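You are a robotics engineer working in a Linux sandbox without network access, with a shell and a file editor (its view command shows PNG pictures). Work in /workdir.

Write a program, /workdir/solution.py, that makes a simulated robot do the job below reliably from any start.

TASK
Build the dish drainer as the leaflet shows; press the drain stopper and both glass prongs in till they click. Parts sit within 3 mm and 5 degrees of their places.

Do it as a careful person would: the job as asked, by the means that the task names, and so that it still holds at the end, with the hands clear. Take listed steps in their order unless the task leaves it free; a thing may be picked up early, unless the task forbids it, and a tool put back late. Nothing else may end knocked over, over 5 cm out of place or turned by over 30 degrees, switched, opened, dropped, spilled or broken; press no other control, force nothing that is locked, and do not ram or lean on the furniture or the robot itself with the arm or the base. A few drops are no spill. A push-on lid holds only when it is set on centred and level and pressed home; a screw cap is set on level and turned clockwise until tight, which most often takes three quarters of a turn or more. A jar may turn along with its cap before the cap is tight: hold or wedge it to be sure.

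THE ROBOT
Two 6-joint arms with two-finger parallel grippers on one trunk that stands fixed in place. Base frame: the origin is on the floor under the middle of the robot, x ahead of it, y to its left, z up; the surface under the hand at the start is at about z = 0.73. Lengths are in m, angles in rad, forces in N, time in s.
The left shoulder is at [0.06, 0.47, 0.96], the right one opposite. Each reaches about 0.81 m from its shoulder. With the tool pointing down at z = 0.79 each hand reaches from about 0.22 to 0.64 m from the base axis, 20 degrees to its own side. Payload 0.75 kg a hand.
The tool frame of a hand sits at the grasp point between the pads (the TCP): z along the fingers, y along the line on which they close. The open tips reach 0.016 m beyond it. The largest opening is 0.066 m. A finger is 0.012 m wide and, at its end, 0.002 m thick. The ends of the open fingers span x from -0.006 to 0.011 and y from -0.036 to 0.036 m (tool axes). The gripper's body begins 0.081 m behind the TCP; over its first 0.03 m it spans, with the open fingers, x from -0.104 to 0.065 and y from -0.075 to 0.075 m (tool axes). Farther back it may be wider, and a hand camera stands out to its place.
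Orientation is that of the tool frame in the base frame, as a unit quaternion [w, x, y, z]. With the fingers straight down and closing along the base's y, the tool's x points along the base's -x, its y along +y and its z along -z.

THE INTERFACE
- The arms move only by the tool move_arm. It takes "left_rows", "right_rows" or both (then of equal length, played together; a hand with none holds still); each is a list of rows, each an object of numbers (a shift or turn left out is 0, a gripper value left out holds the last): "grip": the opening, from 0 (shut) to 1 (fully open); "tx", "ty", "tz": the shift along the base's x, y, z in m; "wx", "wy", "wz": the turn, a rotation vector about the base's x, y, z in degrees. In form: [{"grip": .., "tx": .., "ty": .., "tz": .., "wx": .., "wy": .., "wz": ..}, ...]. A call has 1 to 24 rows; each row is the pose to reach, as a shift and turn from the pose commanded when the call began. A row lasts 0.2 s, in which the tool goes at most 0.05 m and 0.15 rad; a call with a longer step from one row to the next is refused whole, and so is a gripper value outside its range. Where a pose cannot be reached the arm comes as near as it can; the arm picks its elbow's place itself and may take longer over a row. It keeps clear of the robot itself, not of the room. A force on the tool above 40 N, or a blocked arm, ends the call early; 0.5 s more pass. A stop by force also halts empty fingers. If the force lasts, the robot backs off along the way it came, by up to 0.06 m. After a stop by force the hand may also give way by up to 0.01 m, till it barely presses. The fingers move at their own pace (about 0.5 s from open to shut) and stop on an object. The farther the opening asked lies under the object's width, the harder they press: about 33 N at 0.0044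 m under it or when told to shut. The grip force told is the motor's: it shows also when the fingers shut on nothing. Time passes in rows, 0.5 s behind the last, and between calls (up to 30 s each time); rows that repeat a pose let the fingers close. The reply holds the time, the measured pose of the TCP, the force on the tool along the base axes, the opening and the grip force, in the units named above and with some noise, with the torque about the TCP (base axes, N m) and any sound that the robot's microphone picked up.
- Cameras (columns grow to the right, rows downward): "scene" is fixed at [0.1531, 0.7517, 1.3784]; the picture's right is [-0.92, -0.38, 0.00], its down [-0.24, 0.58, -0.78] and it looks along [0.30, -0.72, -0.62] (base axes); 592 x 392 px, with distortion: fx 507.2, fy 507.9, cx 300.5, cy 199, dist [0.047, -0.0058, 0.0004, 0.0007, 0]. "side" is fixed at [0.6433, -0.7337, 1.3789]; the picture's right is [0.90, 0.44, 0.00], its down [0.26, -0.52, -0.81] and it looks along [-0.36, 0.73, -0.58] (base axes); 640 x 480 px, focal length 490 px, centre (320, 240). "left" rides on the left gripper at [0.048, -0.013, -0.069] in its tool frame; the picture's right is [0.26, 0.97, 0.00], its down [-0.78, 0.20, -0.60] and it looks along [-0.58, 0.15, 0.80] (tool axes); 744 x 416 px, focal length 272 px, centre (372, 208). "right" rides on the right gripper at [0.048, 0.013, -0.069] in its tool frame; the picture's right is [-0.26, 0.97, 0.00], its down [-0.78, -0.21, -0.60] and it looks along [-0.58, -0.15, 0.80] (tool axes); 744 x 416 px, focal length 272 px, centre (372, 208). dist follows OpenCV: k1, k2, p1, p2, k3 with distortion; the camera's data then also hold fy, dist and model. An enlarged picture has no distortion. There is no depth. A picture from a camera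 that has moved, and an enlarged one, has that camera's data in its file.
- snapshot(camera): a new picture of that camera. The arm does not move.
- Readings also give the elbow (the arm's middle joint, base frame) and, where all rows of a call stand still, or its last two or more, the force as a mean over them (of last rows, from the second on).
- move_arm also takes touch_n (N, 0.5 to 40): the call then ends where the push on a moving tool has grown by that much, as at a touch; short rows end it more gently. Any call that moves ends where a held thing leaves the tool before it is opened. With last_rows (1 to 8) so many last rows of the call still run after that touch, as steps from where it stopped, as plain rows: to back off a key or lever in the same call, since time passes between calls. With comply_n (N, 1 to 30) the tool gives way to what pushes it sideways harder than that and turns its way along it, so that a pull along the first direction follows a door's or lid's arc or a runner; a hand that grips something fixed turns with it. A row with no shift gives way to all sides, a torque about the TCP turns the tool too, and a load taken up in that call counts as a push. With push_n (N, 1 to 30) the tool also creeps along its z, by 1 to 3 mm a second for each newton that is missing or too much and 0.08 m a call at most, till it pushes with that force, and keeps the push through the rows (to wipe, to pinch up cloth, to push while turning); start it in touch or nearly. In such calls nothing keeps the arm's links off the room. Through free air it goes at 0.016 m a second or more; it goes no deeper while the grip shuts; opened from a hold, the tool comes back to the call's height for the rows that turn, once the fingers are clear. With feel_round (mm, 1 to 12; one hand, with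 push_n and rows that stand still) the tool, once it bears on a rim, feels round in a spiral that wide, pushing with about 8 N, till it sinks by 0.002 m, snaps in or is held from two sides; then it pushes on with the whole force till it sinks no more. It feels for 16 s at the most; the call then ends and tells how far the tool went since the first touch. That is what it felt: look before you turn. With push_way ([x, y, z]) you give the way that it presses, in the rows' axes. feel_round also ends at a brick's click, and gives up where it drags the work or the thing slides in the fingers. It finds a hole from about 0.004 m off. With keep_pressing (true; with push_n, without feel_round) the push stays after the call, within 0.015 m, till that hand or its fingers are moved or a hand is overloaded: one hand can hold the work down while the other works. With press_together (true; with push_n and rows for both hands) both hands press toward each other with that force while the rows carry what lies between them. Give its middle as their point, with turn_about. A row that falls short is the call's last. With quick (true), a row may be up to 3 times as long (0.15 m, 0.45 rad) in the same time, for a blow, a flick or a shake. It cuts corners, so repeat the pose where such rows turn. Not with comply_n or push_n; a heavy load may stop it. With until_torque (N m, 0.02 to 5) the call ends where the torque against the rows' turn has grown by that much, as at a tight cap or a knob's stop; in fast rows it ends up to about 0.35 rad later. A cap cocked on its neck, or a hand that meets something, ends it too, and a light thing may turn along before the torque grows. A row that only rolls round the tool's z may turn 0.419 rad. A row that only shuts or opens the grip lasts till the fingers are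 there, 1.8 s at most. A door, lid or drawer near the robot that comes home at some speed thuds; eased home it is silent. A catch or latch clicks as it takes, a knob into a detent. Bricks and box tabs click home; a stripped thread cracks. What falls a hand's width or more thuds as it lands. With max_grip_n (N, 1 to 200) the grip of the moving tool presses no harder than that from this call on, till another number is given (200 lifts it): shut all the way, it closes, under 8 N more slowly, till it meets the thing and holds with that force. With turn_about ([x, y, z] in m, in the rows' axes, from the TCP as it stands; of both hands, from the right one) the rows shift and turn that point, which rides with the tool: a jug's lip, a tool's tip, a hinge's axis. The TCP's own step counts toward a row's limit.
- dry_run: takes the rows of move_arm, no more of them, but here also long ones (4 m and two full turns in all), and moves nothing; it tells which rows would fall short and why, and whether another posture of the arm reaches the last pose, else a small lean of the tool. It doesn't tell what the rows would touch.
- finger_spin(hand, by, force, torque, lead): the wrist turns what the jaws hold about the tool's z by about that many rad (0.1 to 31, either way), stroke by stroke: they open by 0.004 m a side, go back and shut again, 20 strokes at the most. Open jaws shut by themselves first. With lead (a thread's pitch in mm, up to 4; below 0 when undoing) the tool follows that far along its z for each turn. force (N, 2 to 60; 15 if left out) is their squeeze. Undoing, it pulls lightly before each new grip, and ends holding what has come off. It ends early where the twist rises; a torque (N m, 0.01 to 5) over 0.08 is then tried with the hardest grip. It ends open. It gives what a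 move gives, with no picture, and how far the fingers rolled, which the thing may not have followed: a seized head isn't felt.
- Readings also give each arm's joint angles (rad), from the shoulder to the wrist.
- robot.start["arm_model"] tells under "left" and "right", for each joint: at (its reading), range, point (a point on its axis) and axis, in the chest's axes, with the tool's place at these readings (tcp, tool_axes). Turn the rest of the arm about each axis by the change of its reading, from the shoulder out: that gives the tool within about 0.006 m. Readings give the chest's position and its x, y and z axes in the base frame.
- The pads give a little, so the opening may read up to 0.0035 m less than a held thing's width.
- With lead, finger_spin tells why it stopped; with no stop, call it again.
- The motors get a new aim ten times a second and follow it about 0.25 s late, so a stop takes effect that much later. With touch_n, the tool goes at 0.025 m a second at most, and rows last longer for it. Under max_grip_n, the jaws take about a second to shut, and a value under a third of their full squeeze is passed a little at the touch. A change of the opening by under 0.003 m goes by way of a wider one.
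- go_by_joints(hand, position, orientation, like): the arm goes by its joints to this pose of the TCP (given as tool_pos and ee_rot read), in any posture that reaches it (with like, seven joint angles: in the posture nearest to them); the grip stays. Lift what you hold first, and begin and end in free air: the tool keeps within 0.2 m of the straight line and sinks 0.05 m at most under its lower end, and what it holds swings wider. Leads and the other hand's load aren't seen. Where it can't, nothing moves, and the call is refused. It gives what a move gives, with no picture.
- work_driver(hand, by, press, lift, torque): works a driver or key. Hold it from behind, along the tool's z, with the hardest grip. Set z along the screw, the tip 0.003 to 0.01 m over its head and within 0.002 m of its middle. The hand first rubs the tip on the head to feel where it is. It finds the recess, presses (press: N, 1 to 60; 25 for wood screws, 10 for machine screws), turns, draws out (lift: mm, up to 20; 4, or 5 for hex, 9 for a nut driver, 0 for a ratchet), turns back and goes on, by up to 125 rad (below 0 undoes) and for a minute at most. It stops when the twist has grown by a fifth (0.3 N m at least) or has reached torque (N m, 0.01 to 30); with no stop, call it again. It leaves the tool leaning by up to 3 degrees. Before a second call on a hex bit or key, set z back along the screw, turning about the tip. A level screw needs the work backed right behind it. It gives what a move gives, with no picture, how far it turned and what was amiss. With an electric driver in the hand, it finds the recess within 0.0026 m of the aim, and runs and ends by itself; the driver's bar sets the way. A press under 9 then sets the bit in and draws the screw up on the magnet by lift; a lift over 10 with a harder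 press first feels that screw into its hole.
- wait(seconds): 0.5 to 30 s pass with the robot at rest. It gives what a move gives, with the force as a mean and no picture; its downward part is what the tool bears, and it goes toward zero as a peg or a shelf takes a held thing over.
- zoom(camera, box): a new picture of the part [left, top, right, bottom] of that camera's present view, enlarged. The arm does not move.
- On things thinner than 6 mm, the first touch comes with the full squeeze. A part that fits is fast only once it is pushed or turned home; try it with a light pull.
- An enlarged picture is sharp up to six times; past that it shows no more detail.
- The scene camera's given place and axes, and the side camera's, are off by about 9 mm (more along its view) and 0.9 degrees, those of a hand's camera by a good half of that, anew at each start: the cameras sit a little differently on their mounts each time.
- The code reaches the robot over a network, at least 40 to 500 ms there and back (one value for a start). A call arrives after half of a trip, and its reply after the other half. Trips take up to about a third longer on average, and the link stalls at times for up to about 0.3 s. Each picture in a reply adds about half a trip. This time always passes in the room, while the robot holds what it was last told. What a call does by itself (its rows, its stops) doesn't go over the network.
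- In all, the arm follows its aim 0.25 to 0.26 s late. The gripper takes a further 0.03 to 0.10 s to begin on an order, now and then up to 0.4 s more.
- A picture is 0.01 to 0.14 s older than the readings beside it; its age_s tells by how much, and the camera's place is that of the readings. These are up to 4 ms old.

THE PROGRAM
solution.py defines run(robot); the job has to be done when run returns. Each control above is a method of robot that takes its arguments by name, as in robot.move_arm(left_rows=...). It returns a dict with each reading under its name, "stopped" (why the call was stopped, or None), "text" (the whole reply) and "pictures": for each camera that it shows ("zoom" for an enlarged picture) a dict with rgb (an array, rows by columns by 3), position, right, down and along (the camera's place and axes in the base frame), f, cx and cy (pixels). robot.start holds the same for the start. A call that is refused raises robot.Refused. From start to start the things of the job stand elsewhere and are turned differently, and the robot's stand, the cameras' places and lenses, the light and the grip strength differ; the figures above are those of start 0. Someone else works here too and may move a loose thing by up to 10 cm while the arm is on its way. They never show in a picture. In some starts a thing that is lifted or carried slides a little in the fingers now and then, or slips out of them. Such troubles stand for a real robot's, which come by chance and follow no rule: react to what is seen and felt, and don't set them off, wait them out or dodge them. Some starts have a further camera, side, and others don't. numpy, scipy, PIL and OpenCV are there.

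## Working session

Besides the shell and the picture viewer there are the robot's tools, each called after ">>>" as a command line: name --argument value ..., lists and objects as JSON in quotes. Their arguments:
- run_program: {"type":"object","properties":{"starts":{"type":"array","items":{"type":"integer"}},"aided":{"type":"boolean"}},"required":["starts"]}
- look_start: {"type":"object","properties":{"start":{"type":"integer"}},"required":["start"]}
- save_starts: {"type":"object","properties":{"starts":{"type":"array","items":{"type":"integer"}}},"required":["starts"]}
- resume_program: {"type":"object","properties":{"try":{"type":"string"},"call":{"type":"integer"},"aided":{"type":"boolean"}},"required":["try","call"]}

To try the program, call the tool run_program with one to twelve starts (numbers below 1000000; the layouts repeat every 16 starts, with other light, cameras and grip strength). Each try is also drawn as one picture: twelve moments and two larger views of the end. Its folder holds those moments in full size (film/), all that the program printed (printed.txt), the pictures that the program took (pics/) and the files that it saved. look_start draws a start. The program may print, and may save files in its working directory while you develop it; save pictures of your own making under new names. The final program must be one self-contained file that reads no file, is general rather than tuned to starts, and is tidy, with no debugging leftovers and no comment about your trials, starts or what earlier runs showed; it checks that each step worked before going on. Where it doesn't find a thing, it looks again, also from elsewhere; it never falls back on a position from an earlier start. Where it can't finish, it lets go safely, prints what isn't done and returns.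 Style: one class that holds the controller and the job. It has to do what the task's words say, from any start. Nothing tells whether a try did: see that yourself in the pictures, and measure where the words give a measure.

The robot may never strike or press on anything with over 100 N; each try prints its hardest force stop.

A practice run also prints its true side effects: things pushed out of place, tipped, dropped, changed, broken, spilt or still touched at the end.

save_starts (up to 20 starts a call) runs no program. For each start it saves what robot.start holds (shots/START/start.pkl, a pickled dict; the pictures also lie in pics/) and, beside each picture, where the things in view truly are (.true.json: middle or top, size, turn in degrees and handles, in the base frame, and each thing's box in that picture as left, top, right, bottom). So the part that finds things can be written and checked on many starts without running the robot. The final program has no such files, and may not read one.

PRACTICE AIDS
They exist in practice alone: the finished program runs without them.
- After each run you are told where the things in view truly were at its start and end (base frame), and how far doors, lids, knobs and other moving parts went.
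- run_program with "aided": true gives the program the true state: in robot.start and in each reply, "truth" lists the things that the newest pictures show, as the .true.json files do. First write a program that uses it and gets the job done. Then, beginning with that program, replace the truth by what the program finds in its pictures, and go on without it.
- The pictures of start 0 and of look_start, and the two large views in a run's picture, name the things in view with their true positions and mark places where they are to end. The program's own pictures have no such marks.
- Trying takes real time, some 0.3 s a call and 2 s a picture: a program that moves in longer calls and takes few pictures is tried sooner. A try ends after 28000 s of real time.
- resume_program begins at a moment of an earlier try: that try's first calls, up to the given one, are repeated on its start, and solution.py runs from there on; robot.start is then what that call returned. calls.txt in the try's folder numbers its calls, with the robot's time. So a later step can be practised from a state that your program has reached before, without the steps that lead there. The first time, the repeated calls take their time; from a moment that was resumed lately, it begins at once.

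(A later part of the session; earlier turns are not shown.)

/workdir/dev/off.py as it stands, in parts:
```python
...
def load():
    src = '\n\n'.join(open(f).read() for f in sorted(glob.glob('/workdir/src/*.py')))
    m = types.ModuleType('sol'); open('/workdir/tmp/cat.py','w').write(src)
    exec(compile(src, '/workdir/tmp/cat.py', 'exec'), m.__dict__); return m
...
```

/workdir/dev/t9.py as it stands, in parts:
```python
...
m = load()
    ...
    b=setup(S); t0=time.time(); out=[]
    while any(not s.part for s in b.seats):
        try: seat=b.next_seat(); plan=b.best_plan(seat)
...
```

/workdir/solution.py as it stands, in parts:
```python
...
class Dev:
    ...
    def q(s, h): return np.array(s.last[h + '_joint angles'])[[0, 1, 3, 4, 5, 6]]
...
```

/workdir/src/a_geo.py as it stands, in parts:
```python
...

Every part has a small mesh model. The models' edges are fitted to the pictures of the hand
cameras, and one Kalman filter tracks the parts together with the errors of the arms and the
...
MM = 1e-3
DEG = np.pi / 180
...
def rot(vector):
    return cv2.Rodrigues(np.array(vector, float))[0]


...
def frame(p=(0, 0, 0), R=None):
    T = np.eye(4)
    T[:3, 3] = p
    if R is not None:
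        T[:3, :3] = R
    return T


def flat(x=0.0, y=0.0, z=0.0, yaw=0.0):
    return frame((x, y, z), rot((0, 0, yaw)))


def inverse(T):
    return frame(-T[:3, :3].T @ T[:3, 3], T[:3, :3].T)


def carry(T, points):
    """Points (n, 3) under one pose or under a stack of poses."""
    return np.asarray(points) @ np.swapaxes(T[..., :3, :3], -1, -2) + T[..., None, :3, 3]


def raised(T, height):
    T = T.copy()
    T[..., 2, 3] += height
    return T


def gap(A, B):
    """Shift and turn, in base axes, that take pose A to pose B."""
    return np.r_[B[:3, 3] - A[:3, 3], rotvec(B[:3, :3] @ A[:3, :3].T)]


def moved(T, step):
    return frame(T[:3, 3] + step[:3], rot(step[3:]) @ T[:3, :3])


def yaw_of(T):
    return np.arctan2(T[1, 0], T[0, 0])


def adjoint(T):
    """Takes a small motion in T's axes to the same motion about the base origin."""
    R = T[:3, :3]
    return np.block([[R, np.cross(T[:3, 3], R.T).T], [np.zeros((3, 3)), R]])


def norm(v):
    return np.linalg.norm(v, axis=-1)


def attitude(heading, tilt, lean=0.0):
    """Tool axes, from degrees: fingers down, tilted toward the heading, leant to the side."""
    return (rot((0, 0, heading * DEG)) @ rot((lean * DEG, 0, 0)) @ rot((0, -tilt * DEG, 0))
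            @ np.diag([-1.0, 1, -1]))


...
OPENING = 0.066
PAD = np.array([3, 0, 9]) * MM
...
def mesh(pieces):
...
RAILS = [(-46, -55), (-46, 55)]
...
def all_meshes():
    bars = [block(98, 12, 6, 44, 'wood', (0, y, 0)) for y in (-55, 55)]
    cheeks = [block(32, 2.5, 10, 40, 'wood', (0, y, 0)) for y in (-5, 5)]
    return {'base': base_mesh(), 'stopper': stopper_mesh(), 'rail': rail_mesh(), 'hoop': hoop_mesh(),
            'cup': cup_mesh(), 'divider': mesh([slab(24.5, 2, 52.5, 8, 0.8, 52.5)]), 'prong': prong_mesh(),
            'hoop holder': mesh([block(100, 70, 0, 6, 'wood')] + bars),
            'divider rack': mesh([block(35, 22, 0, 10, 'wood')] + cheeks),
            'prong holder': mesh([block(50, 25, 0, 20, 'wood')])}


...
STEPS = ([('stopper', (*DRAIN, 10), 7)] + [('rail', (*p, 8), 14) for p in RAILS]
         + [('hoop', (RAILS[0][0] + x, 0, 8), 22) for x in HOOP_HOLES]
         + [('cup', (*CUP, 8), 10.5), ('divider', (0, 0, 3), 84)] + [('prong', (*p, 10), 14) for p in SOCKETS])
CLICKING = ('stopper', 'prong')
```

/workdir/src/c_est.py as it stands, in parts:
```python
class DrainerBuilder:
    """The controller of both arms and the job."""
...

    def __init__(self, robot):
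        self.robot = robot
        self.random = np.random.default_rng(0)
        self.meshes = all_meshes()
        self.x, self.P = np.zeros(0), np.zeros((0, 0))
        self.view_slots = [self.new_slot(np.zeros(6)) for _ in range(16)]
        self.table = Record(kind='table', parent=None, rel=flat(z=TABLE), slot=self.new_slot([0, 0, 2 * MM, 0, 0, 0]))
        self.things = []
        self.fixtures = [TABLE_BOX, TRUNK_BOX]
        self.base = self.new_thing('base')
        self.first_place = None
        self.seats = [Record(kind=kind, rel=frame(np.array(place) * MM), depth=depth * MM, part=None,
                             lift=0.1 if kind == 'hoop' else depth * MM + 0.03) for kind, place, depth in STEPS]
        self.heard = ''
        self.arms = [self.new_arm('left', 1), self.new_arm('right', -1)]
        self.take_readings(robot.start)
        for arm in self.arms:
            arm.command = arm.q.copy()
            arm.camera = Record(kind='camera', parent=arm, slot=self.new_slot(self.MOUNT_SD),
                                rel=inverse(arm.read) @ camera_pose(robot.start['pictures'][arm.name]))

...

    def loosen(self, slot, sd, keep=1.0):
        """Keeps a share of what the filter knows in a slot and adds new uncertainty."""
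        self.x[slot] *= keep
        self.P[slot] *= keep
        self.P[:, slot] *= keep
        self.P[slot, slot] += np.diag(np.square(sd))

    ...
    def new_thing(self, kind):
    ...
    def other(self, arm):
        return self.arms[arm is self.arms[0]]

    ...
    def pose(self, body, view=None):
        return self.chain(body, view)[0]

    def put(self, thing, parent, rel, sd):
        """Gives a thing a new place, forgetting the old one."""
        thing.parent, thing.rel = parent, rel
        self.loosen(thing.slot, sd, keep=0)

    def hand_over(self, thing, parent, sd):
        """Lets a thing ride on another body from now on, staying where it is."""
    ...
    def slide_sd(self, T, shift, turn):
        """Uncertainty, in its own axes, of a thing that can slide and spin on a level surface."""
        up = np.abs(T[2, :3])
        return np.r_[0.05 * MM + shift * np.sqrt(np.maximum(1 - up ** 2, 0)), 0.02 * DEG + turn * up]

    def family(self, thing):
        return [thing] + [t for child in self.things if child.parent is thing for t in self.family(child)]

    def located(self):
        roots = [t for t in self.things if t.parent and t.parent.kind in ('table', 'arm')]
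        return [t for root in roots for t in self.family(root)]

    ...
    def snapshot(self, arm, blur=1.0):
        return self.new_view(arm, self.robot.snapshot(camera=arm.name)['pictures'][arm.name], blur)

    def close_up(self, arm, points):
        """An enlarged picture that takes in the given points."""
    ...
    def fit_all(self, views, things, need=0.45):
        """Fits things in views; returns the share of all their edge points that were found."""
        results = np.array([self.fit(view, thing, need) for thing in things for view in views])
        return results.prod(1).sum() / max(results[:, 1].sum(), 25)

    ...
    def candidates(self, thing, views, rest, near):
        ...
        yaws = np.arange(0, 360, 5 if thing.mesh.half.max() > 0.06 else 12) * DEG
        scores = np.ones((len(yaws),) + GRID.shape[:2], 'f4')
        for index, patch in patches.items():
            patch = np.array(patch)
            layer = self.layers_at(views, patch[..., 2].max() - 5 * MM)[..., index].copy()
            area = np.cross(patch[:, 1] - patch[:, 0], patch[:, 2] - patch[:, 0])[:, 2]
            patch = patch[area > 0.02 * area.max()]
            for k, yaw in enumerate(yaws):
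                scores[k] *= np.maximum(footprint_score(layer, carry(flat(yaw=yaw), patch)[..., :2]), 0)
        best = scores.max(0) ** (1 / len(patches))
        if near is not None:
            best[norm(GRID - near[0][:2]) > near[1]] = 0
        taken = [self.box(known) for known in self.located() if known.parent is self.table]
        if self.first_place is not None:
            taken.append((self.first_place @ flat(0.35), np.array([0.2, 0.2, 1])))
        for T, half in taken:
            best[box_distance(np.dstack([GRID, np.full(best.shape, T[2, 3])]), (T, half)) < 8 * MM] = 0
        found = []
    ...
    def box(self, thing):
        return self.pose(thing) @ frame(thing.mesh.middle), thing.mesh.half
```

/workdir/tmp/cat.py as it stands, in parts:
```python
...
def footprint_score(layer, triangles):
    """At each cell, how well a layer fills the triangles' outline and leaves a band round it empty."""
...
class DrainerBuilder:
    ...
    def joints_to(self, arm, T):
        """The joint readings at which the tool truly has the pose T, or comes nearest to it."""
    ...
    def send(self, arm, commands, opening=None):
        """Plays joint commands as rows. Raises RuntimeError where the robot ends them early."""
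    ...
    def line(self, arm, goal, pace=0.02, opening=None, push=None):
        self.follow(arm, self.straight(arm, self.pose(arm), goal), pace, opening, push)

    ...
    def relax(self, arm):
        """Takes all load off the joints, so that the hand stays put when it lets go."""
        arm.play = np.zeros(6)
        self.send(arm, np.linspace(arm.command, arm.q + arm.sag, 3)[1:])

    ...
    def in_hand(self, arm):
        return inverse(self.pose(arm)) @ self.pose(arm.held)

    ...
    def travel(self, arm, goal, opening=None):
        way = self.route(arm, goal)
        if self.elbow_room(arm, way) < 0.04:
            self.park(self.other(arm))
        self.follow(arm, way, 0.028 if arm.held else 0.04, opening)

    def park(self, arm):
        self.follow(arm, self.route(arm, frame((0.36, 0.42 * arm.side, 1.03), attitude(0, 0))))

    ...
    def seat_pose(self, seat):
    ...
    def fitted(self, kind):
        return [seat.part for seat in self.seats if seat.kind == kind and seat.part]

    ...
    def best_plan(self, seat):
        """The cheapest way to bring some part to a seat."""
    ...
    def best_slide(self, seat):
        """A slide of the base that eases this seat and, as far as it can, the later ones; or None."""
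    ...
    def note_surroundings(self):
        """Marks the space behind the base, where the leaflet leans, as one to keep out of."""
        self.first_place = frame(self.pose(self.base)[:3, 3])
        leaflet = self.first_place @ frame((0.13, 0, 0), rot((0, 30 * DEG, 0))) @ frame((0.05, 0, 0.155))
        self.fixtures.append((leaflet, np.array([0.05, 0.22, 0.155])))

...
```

```bash
cd /workdir && python3 - <<'EOF'
p='/workdir/src/c_est.py'; s=open(p).read()
s=s.replace('''    def loosen(self, slot, sd, keep=1.0):
        """Keeps a share of what the filter knows in a slot and adds new uncertainty."""''','''    def loosen(self, slot, sd, keep=1.0, about=None):
        """Keeps a share of what the filter knows in a slot and adds new uncertainty, given in the axes about."""
        spread = np.diag(sd) if about is None else adjoint(about) * sd''')
s=s.replace("self.P[slot, slot] += np.diag(np.square(sd))","self.P[slot, slot] += spread @ spread.T")
s=s.replace("scores[k] *= np.maximum(footprint_score(layer, carry(flat(yaw=yaw), patch)[..., :2]), 0)","scores[k] *= 0.1 + np.maximum(footprint_score(layer, carry(flat(yaw=yaw), patch)[..., :2]), 0)")
s=s.replace("best = scores.max(0) ** (1 / len(patches))","best = scores.max(0) ** (1 / len(patches)) - 0.1")
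s=s.replace("""        self.seats = [Record(kind=kind, rel=frame(np.array(place) * MM), depth=depth * MM, part=None,
                             lift=0.1 if kind == 'hoop' else depth * MM + 0.03) for kind, place, depth in STEPS]
""","""        self.seats = [new_seat(*step) for step in STEPS]
""")
open(p,'w').write(s)
p='/workdir/src/a_geo.py'; s=open(p).read()
s+='''

def new_seat(kind, place, depth):
    lift = 0.1 if kind == 'hoop' else depth * MM + 0.03
    return Record(kind=kind, rel=frame(np.array(place) * MM), depth=depth * MM, lift=lift, part=None)
'''
open(p,'w').write(s)
EOF
cat > src/f_job.py <<'EOF'
    # ------------------------------------------------------------ looking for things

    def lookouts(self, places):
        views = []
        for x, y, heading, tilt in places:
            for arm in self.arms:
                if not arm.held:
                    self.travel(arm, frame((x, y * arm.side, 1.07), attitude(heading * arm.side, tilt)), OPENING)
                    views.append(self.snapshot(arm, blur=6))
        return views

    def survey(self):
        """Calibrates the hand cameras on the fingers and finds the whole kit."""
        views = [self.new_view(arm, self.robot.start['pictures'][arm.name], blur=8) for arm in self.arms]
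        for view in views:
            self.fit(view, view.fingers)
        kinds = ('hoop holder', 'prong holder', 'divider rack', 'rail', 'rail', 'stopper', 'cup')
        missing = [self.base] + [self.new_thing(kind) for kind in kinds]
        for places in LOOKOUTS:
            views += self.lookouts(places)
            for thing in missing:
                if self.find(thing, views) and thing is self.base:
                    self.note_surroundings()
            missing = [thing for thing in missing if not thing.parent]
            if not missing:
                return
        if not self.base.parent:
            raise RuntimeError('the base is not in sight')

    def note_surroundings(self):
        """Marks the space behind the base, where the leaflet leans, as one to keep out of."""
        self.first_place = frame(self.pose(self.base)[:3, 3])
        leaflet = self.first_place @ frame((0.13, 0, 0), rot((0, 30 * DEG, 0))) @ frame((0.05, 0, 0.155))
        self.fixtures.append((leaflet, np.array([0.05, 0.22, 0.155])))

    def root(self, thing):
        return thing if thing.parent is self.table else self.root(thing.parent)

    def search(self, thing):
        """Finds a thing again that is no longer where it was."""
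        place = self.pose(thing)[:3, 3]
        thing.parent = None
        arms = sorted((arm for arm in self.arms if not arm.held), key=lambda arm: norm(arm.shoulder - place))
        views = []
        for arm in (arms[0], arms[0], arms[-1]):
            self.watch(arm, place[None], 0.36, -10, unlike=self.pose(arm))
            views.append(self.snapshot(arm, blur=4))
            if len(views) > 1 and self.find(thing, views, near=(place, 0.16)):
                return True
        return any(self.find(thing, self.lookouts(places)) for places in LOOKOUTS)

    def confirm(self, thing, views, shift):
        """Measures a thing again, allowing for a small shift of what it stands on. Tells whether it is there."""
        root = self.root(thing)
        self.loosen(root.slot, self.slide_sd(self.pose(root), shift, min(shift / root.mesh.half.max(), 3 * DEG)))
        return self.fit_all(views, self.family(root)) > 0.5

    # ------------------------------------------------------------ taking

    def grasp(self, arm, thing, tool, opening):
        """Goes by sight to a tool pose given in a thing's axes, and shuts the fingers."""
        def short_of(distance):
            return self.pose(thing) @ tool @ frame((0, 0, -distance))

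        def look(shift):
            if not self.confirm(thing, [self.snapshot(arm)], shift):
                self.line(arm, short_of(0.12), opening=OPENING)
                self.search(self.root(thing))
                raise RuntimeError('the %s is not where it was' % thing.kind)

        self.travel(arm, short_of(0.08), OPENING)
        look(3 * MM)
        self.line(arm, short_of(0.028), opening=opening)
        look(MM)
        self.line(arm, short_of(0.008), 0.008)
        self.steer(arm, short_of(0))
        self.relax(arm)
        self.set_grip(arm, 0)

    def loosen_in_hand(self, arm, sd):
        self.loosen(arm.held.slot, sd * np.array([MM, MM, MM, DEG, DEG, DEG]), about=inverse(self.in_hand(arm)) @ frame(PAD))

    def pick(self, plan):
        arm, part = plan.arm, plan.part
        self.grasp(arm, part, plan.tool, plan.hold.opening)
        if not -3.8 * MM < arm.opening - plan.hold.width < 4 * MM:
            raise RuntimeError('the fingers missed the %s' % part.kind)
        # The pads centre and square the part; it keeps its place and turn along them.
        offset = gap(frame(PAD), inverse(self.pose(arm)) @ self.pose(part) @ plan.tool @ frame(PAD))
        self.put(part, arm, moved(frame(PAD), offset * [1, 0, 1, 0, 1, 0]) @ inverse(plan.tool @ frame(PAD)), np.zeros(6))
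        arm.held = part
        self.loosen_in_hand(arm, [1, 0.5, 1, 0.8, 1, 0.8])
        self.line(arm, raised(self.pose(arm), 0.05), 0.007)

    # ------------------------------------------------------------ fitting

    def tool_over(self, plan, height):
        """The tool pose that has the held part so high over its seat."""
        return raised(self.seat_pose(plan.seat), height) @ plan.spin @ inverse(self.in_hand(plan.arm))

    def offset(self, plan):
        """How far the part's lower end is off the line of its seat, and how high over it."""
        step = gap(self.seat_pose(plan.seat) @ plan.spin, self.pose(plan.part))
        swing = 0 if plan.part.kind in CLICKING else abs(step[5]) * plan.part.mesh.half[:2].max()
        return norm(step[:2]) + swing, step[2]

    def sights(self, plan, *heights):
        """The part's corners at some heights over its seat."""
        seat = self.seat_pose(plan.seat)
        return np.vstack([carry(raised(seat, height), plan.part.mesh.corners) for height in heights])

    def post_watcher(self, plan):
        feet = self.sights(plan, plan.seat.depth + 4 * MM)[::2]
        way = [self.joints_to(plan.arm, self.tool_over(plan, h)) for h in (0, plan.seat.depth, plan.seat.depth + 0.06)]
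        self.watch(self.other(plan.arm), feet, 0.2, 25, avoid=way)

    def inspect(self, plan, first=False):
        """Measures the held part against its seat with both cameras. Tells whether the base is in place."""
        arm, watcher = plan.arm, self.other(plan.arm)
        points = np.vstack([self.sights(plan, self.offset(plan)[1]), self.sights(plan, max(plan.seat.depth - 0.03, 0))])
        points = np.vstack([points + 0.012, points - 0.012])
        views = [self.snapshot(watcher) if first else self.close_up(watcher, points), self.snapshot(arm)]
        if not self.confirm(self.base, views, 3 * MM if first else 0.5 * MM):
            return False
        self.loosen_in_hand(arm, [1.5, 0.1, 1.5, 0.2, 1.5, 0.2])
        if self.fit_all(views[::-1], [plan.part]) < 0.45:
            self.loosen_in_hand(arm, [4, 1, 4, 3, 8, 2])
            if self.fit_all(views, [plan.part]) < 0.4:
                raise RuntimeError('the %s is not seen in the hand' % plan.part.kind)
        return True

    def lower(self, plan, height):
        """Comes down over the seat in steps that keep the joints turning one way, correcting as it goes."""
        for _ in range(8):
            aside, now = self.offset(plan)
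            if now < height + MM and (aside < 0.5 * MM or now < height - MM):
                break
            step = np.clip(0.6 * (now - height), 2.5 * MM, 0.02)
            self.steer(plan.arm, self.tool_over(plan, min(max(now - step, height), now - 0.7 * MM)),
                       0.3 * DEG if now > plan.seat.depth + 8 * MM else DEG)

    def sink(self, plan):
        """Pushes the part down its seat, harder where it sticks. Tells whether it got home."""
        arm, seat = plan.arm, plan.seat
        self.heard, push = '', 0.0
        for _ in range(40):
            height = self.offset(plan)[1]
            inside = height < seat.depth - 3 * MM
            step = np.clip(height / 3, 4 * MM, 0.012) if inside else 3.5 * MM
            self.steer(arm, self.tool_over(plan, max(height - step, -2 * MM)), push=push)
            now = self.offset(plan)[1]
            if 'click' in self.heard and seat.kind in CLICKING:
                return True
            if height - now > MM:
                push /= 2
                continue
            if seat.kind not in CLICKING and now < 2 * MM:
                return True
            entered = now < seat.depth - 2 * MM
            push += 4 if entered else 2
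            if push > (2 if not entered else 36 if seat.kind in CLICKING else 12):
                break
        return False

    def place(self, plan):
        arm, seat = plan.arm, plan.seat
        self.travel(arm, self.tool_over(plan, seat.depth + 0.03))
        self.post_watcher(plan)
        if not self.inspect(plan, first=True):
            raise RuntimeError('the base is not where it was')
        for _ in range(5):
            self.lower(plan, seat.depth + 0.014)
            self.inspect(plan)
            self.lower(plan, seat.depth + 0.006)
            self.inspect(plan)
            self.lower(plan, seat.depth + 0.002)
            if self.sink(plan):
                return
            self.relax(arm)
            self.inspect(plan)
            self.line(arm, raised(self.pose(arm), seat.depth + 0.022 - self.offset(plan)[1]), 0.007)
        raise RuntimeError('the %s does not go in' % seat.kind)

    def let_go(self, arm, opening):
        self.relax(arm)
        if arm.held:
            self.hand_over(arm.held, self.base, [0.7 * MM] * 3 + [DEG] * 3)
            arm.held = None
        self.set_grip(arm, opening)
        self.line(arm, self.pose(arm) @ frame((0, 0, -0.05)), 0.01)

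    def install(self, plan):
        self.pick(plan)
        self.place(plan)
        self.let_go(plan.arm, plan.hold.opening)
        views = [self.close_up(self.other(plan.arm), self.sights(plan, -0.02, 0.02)), self.snapshot(plan.arm)]
        self.confirm(self.base, views, MM)
        aside, height = self.offset(plan)
        if np.hypot(aside, height) > 3 * MM:
            raise RuntimeError('the %s does not sit right' % plan.part.kind)

    def settle(self, part, seat):
        """Records that a part sits in a seat."""
        parent = self.fitted('cup')[0] if seat.kind == 'divider' else self.base
        wobble = 0.15 if seat.kind in ('rail', 'cup') else 1.5
        self.put(part, parent, seat.rel, np.r_[[0.4 * MM] * 3, wobble * DEG, wobble * DEG, 0.3 * DEG])

    def slide_base(self, slide):
        arm = slide.arm
        self.grasp(arm, self.base, slide.tool, 0.016)
        start, before = self.pose(arm), self.pose(self.base)[:3, 3]
        try:
            for stop in slide.stops:
                self.line(arm, frame(stop) @ start, 0.008, push=0)
        finally:
            self.base.rel = frame((self.pose(arm) - start)[:3, 3] * [1, 1, 0]) @ self.base.rel
        self.let_go(arm, 0.016)
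        self.line(arm, self.pose(arm) @ frame((0, 0, -0.07)), opening=OPENING)
        if not self.confirm(self.base, [self.snapshot(arm)], 8 * MM):
            self.search(self.base)

    # ------------------------------------------------------------ the job

    def next_plan(self):
        """The plan for the next seat in the leaflet's order."""
        waiting = [seat for seat in self.seats if not seat.part]
        plans = [self.best_plan(seat) for seat in waiting if seat.kind == waiting[0].kind]
        if waiting[0].kind != 'hoop':
            return min(plans, key=lambda plan: plan.cost)
        # Hoops that need a free hole to change hands in go first; the others are set toward the watching hand.
        hardest = max(plans, key=lambda plan: plan.cost)
        if hardest.cost > self.EASY:
            return hardest
        handed = [plan for plan in plans if plan.part.parent is self.base]
        return max(handed or plans, key=lambda plan: plan.arm.side * self.seat_pose(plan.seat)[1, 3])

    def halfway_seat(self, plan):
        """A place on the base to set a part down at, so that it can be taken anew."""
        if plan.part.parent is self.base:
            return None
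        if plan.part.kind in ('stopper', 'rail'):
            return new_seat(plan.part.kind, (RAILS[0][0], 0, 8), 0)
        free = [seat for seat in self.seats if seat.kind == plan.part.kind == 'hoop' and not seat.part and seat is not plan.seat]
        return min(free, key=lambda seat: abs(self.seat_pose(seat)[1, 3] - 0.03 * plan.arm.side), default=None)

    def advance(self):
        plan = self.next_plan()
        seat = plan.seat
        if plan.cost > self.EASY:
            slide = self.best_slide(seat)
            if slide:
                return self.slide_base(slide)
            halfway = self.halfway_seat(plan)
            relay = halfway and self.best_plan(halfway)
            if relay and relay.cost < plan.cost - 0.7:
                self.install(relay)
                self.settle(relay.part, halfway)
                if seat.kind != 'hoop':
                    return
                plan = self.best_plan(seat)
        self.install(plan)
        self.settle(plan.part, seat)
        plan.part.seat, seat.part = seat, plan.part

    def build(self):
        self.survey()
        failures = 0
        while any(not seat.part for seat in self.seats) and failures < 3:
            try:
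                self.advance()
            except RuntimeError as trouble:
                print('Trying again:', trouble)
                failures += 1
                if any(arm.held for arm in self.arms):
                    break
        for arm in self.arms:
            self.park(arm)


def run(robot):
    DrainerBuilder(robot).build()
EOF
python3 - <<'EOF'
p='/workdir/src/c_est.py'; s=open(p).read()
s=s.replace("""
    def __init__(self, robot):""","""    # Plans that cost more than this call for a slide of the base or a change of hands.
    EASY = 1.3

    def __init__(self, robot):""")
open(p,'w').write(s)
p='/workdir/src/a_geo.py'; s=open(p).read()
s=s.replace("""CLICKING = ('stopper', 'prong')
""","""CLICKING = ('stopper', 'prong')

# Rounds of places to look over the table from: x, y to the hand's own side, heading, tilt.
LOOKOUTS = [[(0.32, 0.2, 10, -20), (0.38, 0.26, 10, -10), (0.44, 0.2, 10, 0)],
            [(0.52, 0.3, -20, 0), (0.5, 0.42, 30, -5), (0.33, 0.38, -20, -20)]]
""")
open(p,'w').write(s)
p='/workdir/src/f_job.py'; s=open(p).read()
s=s.replace("""        handed = [plan for plan in plans if plan.part.parent is self.base]
        return max(handed or plans,""","""        return max(plans,""")
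open(p,'w').write(s)
EOF
cat > dev/wrap.py <<'EOF'


# ================= development wrapper =================
import pickle as _pk, time as _tm, traceback as _tb
class _Robot:
    def __init__(s, r):
        s.r, s.start, s.Refused, s.n, s.t, s.truth = r, r.start, r.Refused, 0, 0, r.start.get('truth')
        s.f = open('log.pkl', 'wb'); s.txt = open('log.txt', 'w'); s.t0 = _tm.time(); s.keep('start', {}, r.start)
    def keep(s, name, k, r):
        for cam, p in r['pictures'].items(): p['file'] = '%03d_%s.png' % (s.n, cam)
        s.dump((name, s.n, k, dict(r, pictures={c: {a: b for a, b in p.items() if a != 'rgb'} for c, p in r['pictures'].items()})))
    def dump(s, x): _pk.dump(x, s.f); s.f.flush()
    def say(s, *a): print('%d %.0fs' % (s.n, s.t), *a, file=s.txt, flush=True)
    def __getattr__(s, name):
        def call(**k):
            r = getattr(s.r, name)(**k); s.n += 1; s.t = r.get('time_s', s.t); s.keep(name, k, r)
            if r['pictures']: s.truth = r.get('truth')
            if r['stopped'] or r.get('heard') or any('reach' in x for x in r): s.say('  !!', r['stopped'], r.get('heard'), [(x, v) for x, v in r.items() if 'reach' in x])
            return r
        return call
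def _f(v, k=1e3, d=1): return '[' + ' '.join('%.*f' % (d, x * k) for x in np.ravel(v)) + ']'
def _g(g): return _f(g[:3]) + _f(g[3:], 1 / DEG)
class _Dev(DrainerBuilder):
    plan = None
    def new_view(s, arm, picture, blur=1.0):
        v = super().new_view(arm, picture, blur); v.file = picture['file']; return v
    def fit(s, view, thing, *a, **k):
        r = super().fit(view, thing, *a, **k)
        if r[1]: s.fits = getattr(s, 'fits', [])[-40:] + ['%s%s:%.2f/%d' % (thing.kind[:2], view.file[-6], *r)]
        return r
    def keep_views(s, views):
        for v in views:
            W = inverse(s.pose(v.camera, v))
            s.robot.dump(('view', s.robot.n, v.file, dict(f=v.f, centre=v.centre, size=v.size, W=W, arm=v.arm.name,
                things=[(t.kind, W @ s.pose(t, v), t.parent.kind) for t in s.located()], fingers=[(a.opening, W @ s.pose(a, v)) for a in s.arms])))
    def find(s, thing, views, *a, **k):
        s.fits = []; r = super().find(thing, views, *a, **k); s.keep_views(views)
        s.robot.say('find', thing.kind, r, *((_f(s.pose(thing)[:3, 3], 1, 3), '%.0f' % (yaw_of(s.pose(thing)) / DEG)) if r else s.fits[:12])); return r
    def confirm(s, thing, views, *a, **k):
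        s.fits = []; root = s.root(thing); T = s.pose(root); r = super().confirm(thing, views, *a, **k); s.keep_views(views)
        s.robot.say('  confirm', thing.kind, r, _g(gap(T, s.pose(root))), *s.fits[:14]); s.fits = []; s.views = views; return r
    def state(s, plan):
        S = s.seat_pose(plan.seat) @ plan.spin
        return _g(gap(S, s.pose(plan.part)))
    def true_state(s, plan):
        tr = s.robot.truth or []; name = dict(rail='drainer rail', hoop='plate hoop', cup='cutlery cup', divider='cup divider', prong='glass prong', stopper='drain stopper')[plan.part.kind]
        B = [t for t in tr if t['name'] == 'drainer base']; c = s.box(plan.part)[0][:3, 3]; P = [t for t in tr if t['name'] == name and norm(c - t['centre']) < 0.025]
        if not B or not P: return ''
        P = min(P, key=lambda t: norm(c - t['centre']))
        return 'err ' + _f(c - s.box(s.base)[0][:3, 3] - (np.array(P['centre']) - B[0]['centre'])) + ' tilt %s' % P['tilt']
    def inspect(s, plan, *a, **k):
        H = s.in_hand(plan.arm)
        try: return super().inspect(plan, *a, **k)
        finally:
            s.keep_views(s.views)
            if plan.arm.held: s.robot.say('  inspect', s.state(plan), *s.fits, 'inhand', _g(gap(H, s.in_hand(plan.arm))), s.true_state(plan))
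    def steer(s, arm, goal, *a, **k):
        super().steer(arm, goal, *a, **k)
        s.robot.say('    steer', s.state(s.plan) if arm.held else _g(gap(goal, s.pose(arm))), 'push', k.get('push'), 'e', _f(arm.command - arm.q, d=0), 'play', _f(arm.play, d=0), 'F', _f(arm.force, 1, 0))
    def watch(s, arm, points, *a, **k):
        r = super().watch(arm, points, *a, **k); s.robot.say('  watch', arm.name, r, 'cam-target', _f(s.pose(arm.camera)[:3, 3] - points.mean(0), d=0)); return r
    def set_grip(s, arm, opening):
        super().set_grip(arm, opening); s.robot.say('  grip', opening, arm.opening)
    def install(s, plan):
        s.plan = plan; s.robot.say('INSTALL', plan.part.kind, plan.arm.name, _f(plan.seat.rel[:3, 3], d=0), 'cost %.2f' % plan.cost, 'toolz', _f(plan.tool[:3, 2], 1, 2), 'real %.0f' % (_tm.time() - s.robot.t0))
        try: return super().install(plan)
        except RuntimeError as e: s.robot.say('FAILED', e); raise
        finally:
            if plan.part.parent and s.base.parent: s.robot.say('END', s.state(plan), s.true_state(plan))
    def slide_base(s, slide):
        T = s.pose(s.base); s.robot.say('SLIDE', slide.arm.name, _f(slide.stops), _f(slide.tool[:3, 3]))
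        super().slide_base(slide); s.robot.say('END slid', _g(gap(T, s.pose(s.base))))
def run(robot):
    r = _Robot(robot)
    try: _Dev(r).build()
    except Exception: r.say(_tb.format_exc()); print(_tb.format_exc()[-600:])
    r.say('FINISHED real %.0f cpu %.0f' % (_tm.time() - r.t0, _tm.process_time()))
EOF
cat > mk.sh <<'EOF'
#!/bin/sh
# mk.sh [final]
cd /workdir
python3 - "$1" <<'PY'
import glob,sys
parts=[open(f).read().strip('\n') for f in sorted(glob.glob('src/*.py'))]
out=parts[0]
for p in parts[1:]: out+=('\n\n' if p.startswith(' ') else '\n\n\n')+p
out+='\n'
if sys.argv[1]!='final': out+=open('dev/wrap.py').read()
open('solution.py','w').write(out); compile(out,'solution.py','exec')
PY
EOF
chmod +x mk.sh; ./mk.sh
python3 - <<'EOF'
p='/workdir/dev/t9.py'; s=open(p).read()
i=s.index("    while any(not s.part")
s=s[:i]+'''    def slide(sl):
        out.append('[SLIDE %s %s]'%(sl.arm.name[0],np.round(sl.stops[-1][:2]*100).astype(int))); b.base.rel=m.frame(sl.stops[-1])@b.base.rel
    def install(plan):
        out.append('%s%s%d:%.1f%s'%(plan.seat.kind[0],plan.arm.name[0].upper(),round(np.degrees(np.arccos(-plan.tool[2,2]))),plan.cost,'!!' if plan.cost>2.5 else ''))
    b.slide_base,b.install=slide,install
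    while any(not s.part for s in b.seats) and len(out)<30:
        try: b.advance()
        except RuntimeError as e: out.append(str(e)); break
    print(S,np.round(b.first_place[:2,3],2),' '.join(out),'%.0fs'%(time.time()-t0))
'''
open(p,'w').write(s)
EOF
cd dev; python3 t9.py 0 2 7 8 9 11 12 13 14 15
```

```text
0 [ 0.49 -0.01] sR10:0.1 rL5:0.1 [SLIDE l [-4  3]] rL35:0.8 hL0:0.1 hL5:0.1 hL15:0.2 hL20:0.5 hL25:2.0 cR10:0.2 dR25:0.3 pR15:0.1 pR15:0.1 3s
2 [ 0.54 -0.03] sR0:0.0 rL25:0.4 [SLIDE r [0 2]] rL35:4.4!! [SLIDE r [-10   0]] rL25:0.4 hL5:0.1 hL10:0.1 hL15:0.4 hL25:1.0 hL35:2.6!! cR0:0.1 dR10:0.1 pR5:0.0 pR5:0.0 4s
   missing divider rack
7 [ 0.47 -0.08] sR0:0.0 rR5:0.1 [SLIDE l [-1  2]] rL25:0.9 rR30:0.6 [SLIDE l [-9  6]] hL0:0.0 hL0:0.1 hL5:0.1 hL10:0.1 hL20:0.6 cR0:0.1 no divider is in sight 4s
8 [ 0.47 -0.02] sR5:0.0 rL5:0.1 rL30:0.7 [SLIDE l [-8  8]] hL0:0.0 hL0:0.0 hL0:0.1 hL0:0.1 hL10:0.1 cR5:0.1 dR15:0.2 pR0:0.0 pR5:0.0 3s
9 [ 0.49 -0.05] sR0:0.3 rL20:0.2 [SLIDE r [-8  0]] rL30:1.1 [SLIDE r [-2  2]] hL0:0.1 hL5:0.1 hL15:0.3 hL25:1.2 hL40:3.8!! cR0:0.1 dR0:0.1 pR0:0.0 pR0:0.0 4s
11 [0.55 0.05] sR10:0.1 rL10:0.2 [SLIDE l [-9  3]] rL35:2.4 hL0:0.0 hL0:0.0 hL5:0.1 hL10:0.1 hL15:0.4 cR30:0.5 dR45:0.7 pR10:0.1 pR15:0.1 3s
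12 [ 0.47 -0.1 ] sR35:0.7 rR0:0.1 rR35:0.8 [SLIDE r [-10   3]] hL5:0.1 hR35:0.4 hL5:0.1 hR25:1.3 hL5:0.1 hL10:0.1 hL20:0.6 cR0:0.1 dR0:0.1 pR0:0.0 pR0:0.0 4s
13 [ 0.54 -0.07] sR5:0.0 rR20:0.4 [SLIDE r [0 5]] rL35:1.9 [SLIDE r [-10   2]] rL25:0.4 hL20:0.2 hR40:0.6 hL5:0.1 hL10:0.1 hL20:0.4 hL25:1.1 cR5:0.1 dR15:0.2 pR5:0.0 pR10:0.0 5s
14 [ 0.43 -0.13] sR20:0.3 rR5:0.1 rR5:0.9 [SLIDE r [-10   6]] hL30:0.4 hR0:0.1 hL30:0.4 hR0:0.1 hL30:0.4 hR0:0.1 hL30:0.4 hR0:0.1 hL25:1.1 cR5:0.1 dR10:0.4 pR10:0.0 pR20:0.1 5s
15 [0.45 0.08] sR0:0.0 rL12:1.3 rL26:12.1!! hL0:0.0 hL0:0.0 hL0:0.1 hL5:0.1 hL10:0.2 cR25:0.4 dR35:0.5 pR5:0.0 pR15:0.1 2s
```

>>> run_program --starts '[8]' --aided true

```text
start 8: the program ran to its end; ended at 75 s after 50 calls; force stops 1, the hardest at 41 N; side effects: dd stopper is still touched; picture: runs/010_start8/film.png
truly, at the start (base frame, m): drainer base middle [0.468, -0.022, 0.742], turned -89.0 degrees; drainer rail middle [0.299, 0.111, 0.741], turned -80.0 degrees; drainer rail middle [0.328, -0.118, 0.741], turned -90.0 degrees; plate hoop middle [0.499, 0.406, 0.789], turned -96.0 degrees; plate hoop middle [0.495, 0.369, 0.789], turned -96.0 degrees; plate hoop middle [0.491, 0.331, 0.789], turned -96.0 degrees; plate hoop middle [0.487, 0.293, 0.789], turned -96.0 degrees; plate hoop middle [0.484, 0.255, 0.789], turned -96.0 degrees; cutlery cup middle [0.338, -0.343, 0.775], turned -115.0 degrees; cup divider middle [0.435, -0.386, 0.792], turned -97.0 degrees; glass prong middle [0.568, -0.276, 0.793], turned 91.0 degrees; glass prong middle [0.568, -0.328, 0.793], turned 91.0 degrees; drain stopper middle [0.283, -0.251, 0.743], turned -162.0 degrees; hoop holder middle [0.491, 0.331, 0.752], turned -96.0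 degrees; divider rack middle [0.435, -0.386, 0.75], turned -97.0 degrees; prong holder middle [0.568, -0.302, 0.74], turned -89.0 degrees
truly, at the end (base frame, m): drainer base middle [0.398, -0.39, 0.902], turned -109.0 degrees; drainer rail middle [0.299, 0.111, 0.741], turned -80.0 degrees; drainer rail middle [0.328, -0.118, 0.741], turned -90.0 degrees; plate hoop middle [0.499, 0.406, 0.789], turned -96.0 degrees; plate hoop middle [0.495, 0.369, 0.789], turned -96.0 degrees; plate hoop middle [0.491, 0.331, 0.789], turned -96.0 degrees; plate hoop middle [0.487, 0.293, 0.789], turned -96.0 degrees; plate hoop middle [0.484, 0.255, 0.789], turned -96.0 degrees; cutlery cup middle [0.338, -0.343, 0.775], turned -115.0 degrees; cup divider middle [0.406, -0.39, 0.792], turned -84.0 degrees; glass prong middle [0.423, -0.342, 0.737], turned -138.0 degrees; glass prong middle [0.568, -0.333, 0.793], turned 97.0 degrees; drain stopper middle [0.356, -0.425, 1.022], turned 135.0 degrees; divider rack middle [0.406, -0.39, 0.75], turned -84.0 degrees; hoop holder middle [0.491, 0.331, 0.752], turned -96.0 degrees; prong holder middle [0.568, -0.306, 0.74], turned -89.0 degrees
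Trying again: stopped in row 2 (right hand): the force on the tool passed its limit at 41 N (the readings are from after the stop); the commanded pose is now the measured one
```

```bash
cd /workdir && cat runs/010_start8/log.txt | cut -c1-220
```

```text
12 13s find base True [0.468 -0.026 0.730] -89
12 13s find hoop holder True [0.492 0.326 0.730] 85
12 13s find prong holder True [0.568 -0.309 0.730] 91
12 13s find divider rack True [0.433 -0.391 0.730] 83
12 13s find rail True [0.327 -0.121 0.730] 90
12 13s find rail True [0.299 0.108 0.730] 100
12 13s find stopper True [0.282 -0.255 0.730] 35
12 13s find cup True [0.337 -0.348 0.730] 65
12 13s INSTALL stopper right [110 -74 10] cost 0.03 toolz [-0.09 0.00 -1.00] real 24
14 21s   confirm stopper True [1.3 1.6 0.4][-0.0 0.0 0.7] sth:0.67/216
16 23s   confirm stopper True [0.2 0.2 0.0][-0.0 0.0 -0.4] sth:0.64/213
18 26s     steer [1.2 -1.1 -0.7][0.1 0.1 -0.2] push None e [11 35 -25 -33 -6 37] play [-2 20 -5 -4 -6 4] F [-6 -6 6]
20 29s   grip 0 0.0127
23 40s   watch left True cam-target [24 251 108]
25 40s   confirm base True [0.7 1.4 -0.6][-0.0 0.0 0.3] baf:0.78/334 bah:0.64/131
25 40s   inspect [-8.2 -3.9 24.5][-0.9 1.8 -0.9] sth:0.58/178 stf:0.65/85 inhand [1.2 0.2 -1.3][-0.2 1.8 0.0] err [-0.9 -0.5 -0.0] tilt 3
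26 42s     steer [-1.5 -2.3 21.2][-0.4 0.1 0.2] push None e [3 25 -33 -18 4 9] play [-0 20 5 -4 -6 -4] F [-9 -9 4]
27 44s     steer [3.5 2.9 22.0][0.4 -0.4 -0.1] push None e [2 22 -30 -11 4 11] play [-2 20 -5 4 -6 -2] F [-11 -10 3]
28 45s     steer [-0.2 -0.7 21.0][-0.1 0.3 -0.1] push None e [9 -20 -17 -22 10 15] play [2 -20 5 -4 6 -1] F [12 12 -8]
29 46s     steer [0.9 0.2 21.5][0.3 -0.3 0.0] push None e [10 -15 -21 -22 5 21] play [2 -20 5 -4 -6 4] F [14 13 -6]
30 47s     steer [-0.2 -1.1 21.8][-0.3 -0.2 -0.0] push None e [8 -15 -20 -15 11 15] play [2 -20 5 -4 6 4] F [9 9 -7]
31 48s     steer [-0.3 2.8 21.8][0.7 -0.1 0.0] push None e [2 -16 -19 -16 5 11] play [-2 -20 5 4 -6 -4] F [9 9 -6]
32 50s     steer [-1.1 -2.0 22.4][-0.3 0.1 -0.2] push None e [3 -13 -22 -22 10 15] play [-2 -20 5 -4 6 4] F [3 3 -7]
33 51s     steer [0.2 2.3 22.6][0.5 -0.3 0.2] push None e [6 -13 -20 -17 3 10] play [2 -20 5 4 -6 -4] F [8 9 -4]
35 51s   confirm base True [-0.6 0.9 -0.0][-0.0 0.0 -0.1] bao:0.74/359 bah:0.63/170
35 51s   inspect [0.3 1.5 22.3][0.2 0.9 0.4] sth:0.58/179 sto:0.73/154 inhand [0.4 0.0 0.0][-0.1 1.4 -0.0] err [0.1 -1.2 -0.2] tilt 1
36 53s     steer [4.1 1.0 20.4][0.2 -0.4 -0.0] push None e [9 -12 -7 -22 -4 19] play [2 -20 5 -4 -6 4] F [11 11 -3]
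37 54s     steer [-0.8 -0.5 15.6][0.1 -0.1 -0.1] push None e [9 -12 -9 -15 -4 17] play [2 -20 5 4 -6 4] F [10 10 -3]
38 55s     steer [-2.5 -1.5 10.0][-0.1 -0.3 0.3] push None e [2 28 -23 -15 7 8] play [-0 20 5 -3 -6 -4] F [3 2 4]
40 55s   confirm base True [-0.0 0.2 -0.0][-0.0 0.0 0.2] bao:0.76/346 bah:0.66/148
40 55s   inspect [-2.1 -1.3 9.9][-0.0 -0.5 0.2] sth:0.65/179 sto:0.75/167 inhand [-0.4 -0.2 0.3][0.2 -0.1 0.0] err [0.5 -1.1 0.4] tilt 1
41 57s     steer [-1.0 -1.2 7.0][0.5 -0.4 -0.1] push None e [1 25 -25 -11 7 9] play [-2 20 5 4 -6 -4] F [0 1 4]
42 59s     steer [0.4 0.0 3.7][0.0 0.2 0.2] push 0.0 e [8 23 -31 -22 15 17] play [2 20 -5 -4 6 -1] F [-11 -12 4]
43 60s     steer [0.8 0.4 0.8][-0.2 0.4 0.2] push 0.0 e [8 23 -27 -22 -2 22] play [2 20 -5 -4 -6 4] F [-12 -13 7]
44 61s   !! None snap []
44 61s     steer [0.6 0.2 0.2][-0.4 0.4 0.0] push 0.0 e [7 28 -31 -19 0 18] play [2 20 -5 -4 -6 4] F [-16 -18 10]
45 62s     steer [0.6 0.1 -0.2][-0.6 0.6 -0.2] push 4.0 e [7 41 -23 -16 -3 14] play [2 20 -5 -1 -6 4] F [-11 -13 17]
46 63s     steer [0.8 -0.3 -0.6][-0.6 0.5 0.0] push 8.0 e [8 55 -6 -18 -6 10] play [2 20 5 -4 -6 -4] F [8 7 25]
47 64s     steer [0.9 -0.3 -0.6][-0.4 0.3 -0.3] push 12.0 e [8 72 -2 -9 -2 12] play [2 20 5 4 -6 4] F [-1 -5 30]
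48 66s   !! stopped in row 2 (right hand): the force on the tool passed its limit at 41 N (the readings are from after the stop); the commanded pose is now the measured one None []
48 66s FAILED stopped in row 2 (right hand): the force on the tool passed its limit at 41 N (the readings are from after the stop); the commanded pose is now the measured one
48 66s END [0.7 -0.2 -0.7][-0.3 0.3 -0.2] err [3.5 0.1 -10.1] tilt 1
50 74s FINISHED real 118 cpu 6
```

```bash
cd /workdir && cat > dev/e6.py <<'EOF'

def run(robot):
    r = _Robot(robot); b = _Dev(r); rng = np.random.default_rng(int(abs(robot.start['left_tool_pos'][1])*1e4)); rec = []
    for arm, p in ((b.arms[1], (0.42, -0.12, 0.93)), (b.arms[0], (0.4, 0.2, 0.95))):
        b.travel(arm, frame(p, attitude(0, 10))); c0 = arm.command.copy(); d = np.zeros(6)
        for k in range(70):
            d = 0.85 * d + rng.normal(size=6) * np.array([4, 22, 10, 8, 9, 8]) * 1e-3 * rng.choice([0.4, 1])
            hold = k % 10 == 9
            rows = 1 if k < 40 else 3
            b.send(arm, [arm.command] if hold else list(np.linspace(arm.command, c0 + d, rows + 1)[1:]))
            rec.append((arm.name, rows, hold, arm.command.copy(), arm.q.copy(), r.t))
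        b.park(arm)
    _pk.dump(rec, open('rec.pkl', 'wb'))
EOF
./mk.sh; cat dev/e6.py >> solution.py
python3 - <<'EOF'
import pickle
f=open('/workdir/runs/010_start8/log.pkl','rb')
while True:
    try: x=pickle.load(f)
    except EOFError: break
    if x[0]=='move_arm' and x[1] in (44,): print(x[2]); print(x[3]['text']); print(x[3]['right_ee_rot'],x[3]['right_tool_pos'],x[3]['right_joint angles'])
    if x[0]=='snapshot' and x[1]==40: print(x[3]['pictures'])
EOF
```

```text
{'right': {'position': array([ 0.3504, -0.1433,  0.8475]), 'right': array([-0.2794,  0.9594, -0.0391]), 'down': array([0.7827, 0.2511, 0.5695]), 'along': array([ 0.5562,  0.1285, -0.8211]), 'f': 272.3, 'cx': 372.0, 'cy': 208.0, 'age_s': 0.013, 'file': '040_right.png'}}
{'right_rows': [{'tx': 0.0008582006108612816, 'ty': 0.00031308763513365756, 'tz': 0.0011081615464170191, 'wx': -0.030284509279331958, 'wy': 0.2211614106009725, 'wz': 0.13372705162684959}, {'tx': 0.00011766375495242398, 'ty': 0.00010783836448360895, 'tz': -0.0017641799441699968, 'wx': -0.2633057527108511, 'wy': 0.2578771669384037, 'wz': -0.005094172155892431}]}
time_s: 60.9
left_tool_pos: [0.4004, 0.041, 0.8312]
left_ee_rot: [0.201, 0.753, 0.551, -0.297]
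left_force: [-1.1, 1.7, 3.2]
left_moment: [0.05, 0.09, -0.13]
left_grip_width: 0.066
left_grip_force: 0.1
left_joint angles: [0.665, 0.716, 0.0, 1.449, 0.906, 0.939, -1.759]
left_elbow: [0.2501, 0.321, 1.147]
right_tool_pos: [0.4001, -0.1311, 0.7676]
right_ee_rot: [-0.025, -0.266, 0.963, -0.02]
right_force: [-15.9, -17.8, 9.7]
right_moment: [0.36, -0.19, -0.02]
right_grip_width: 0.0127
right_grip_force: 29.0
right_joint angles: [0.787, 0.747, 0.0, 1.436, -0.01, 1.021, 0.253]
right_elbow: [0.235, -0.2948, 1.1399]
right joints allow a turn about the tool's z of: [2.793, -3.316]
chest position: [-0.0001, -0.0002, 0.9599]
chest axes: [[1.0, 0.0, 0.0002], [0.0, 1.0, 0.0001], [-0.0002, -0.0001, 1.0]]
heard: snap
[-0.025, -0.266, 0.963, -0.02] [0.4001, -0.1311, 0.7676] [0.787, 0.747, 0.0, 1.436, -0.01, 1.021, 0.253]
```

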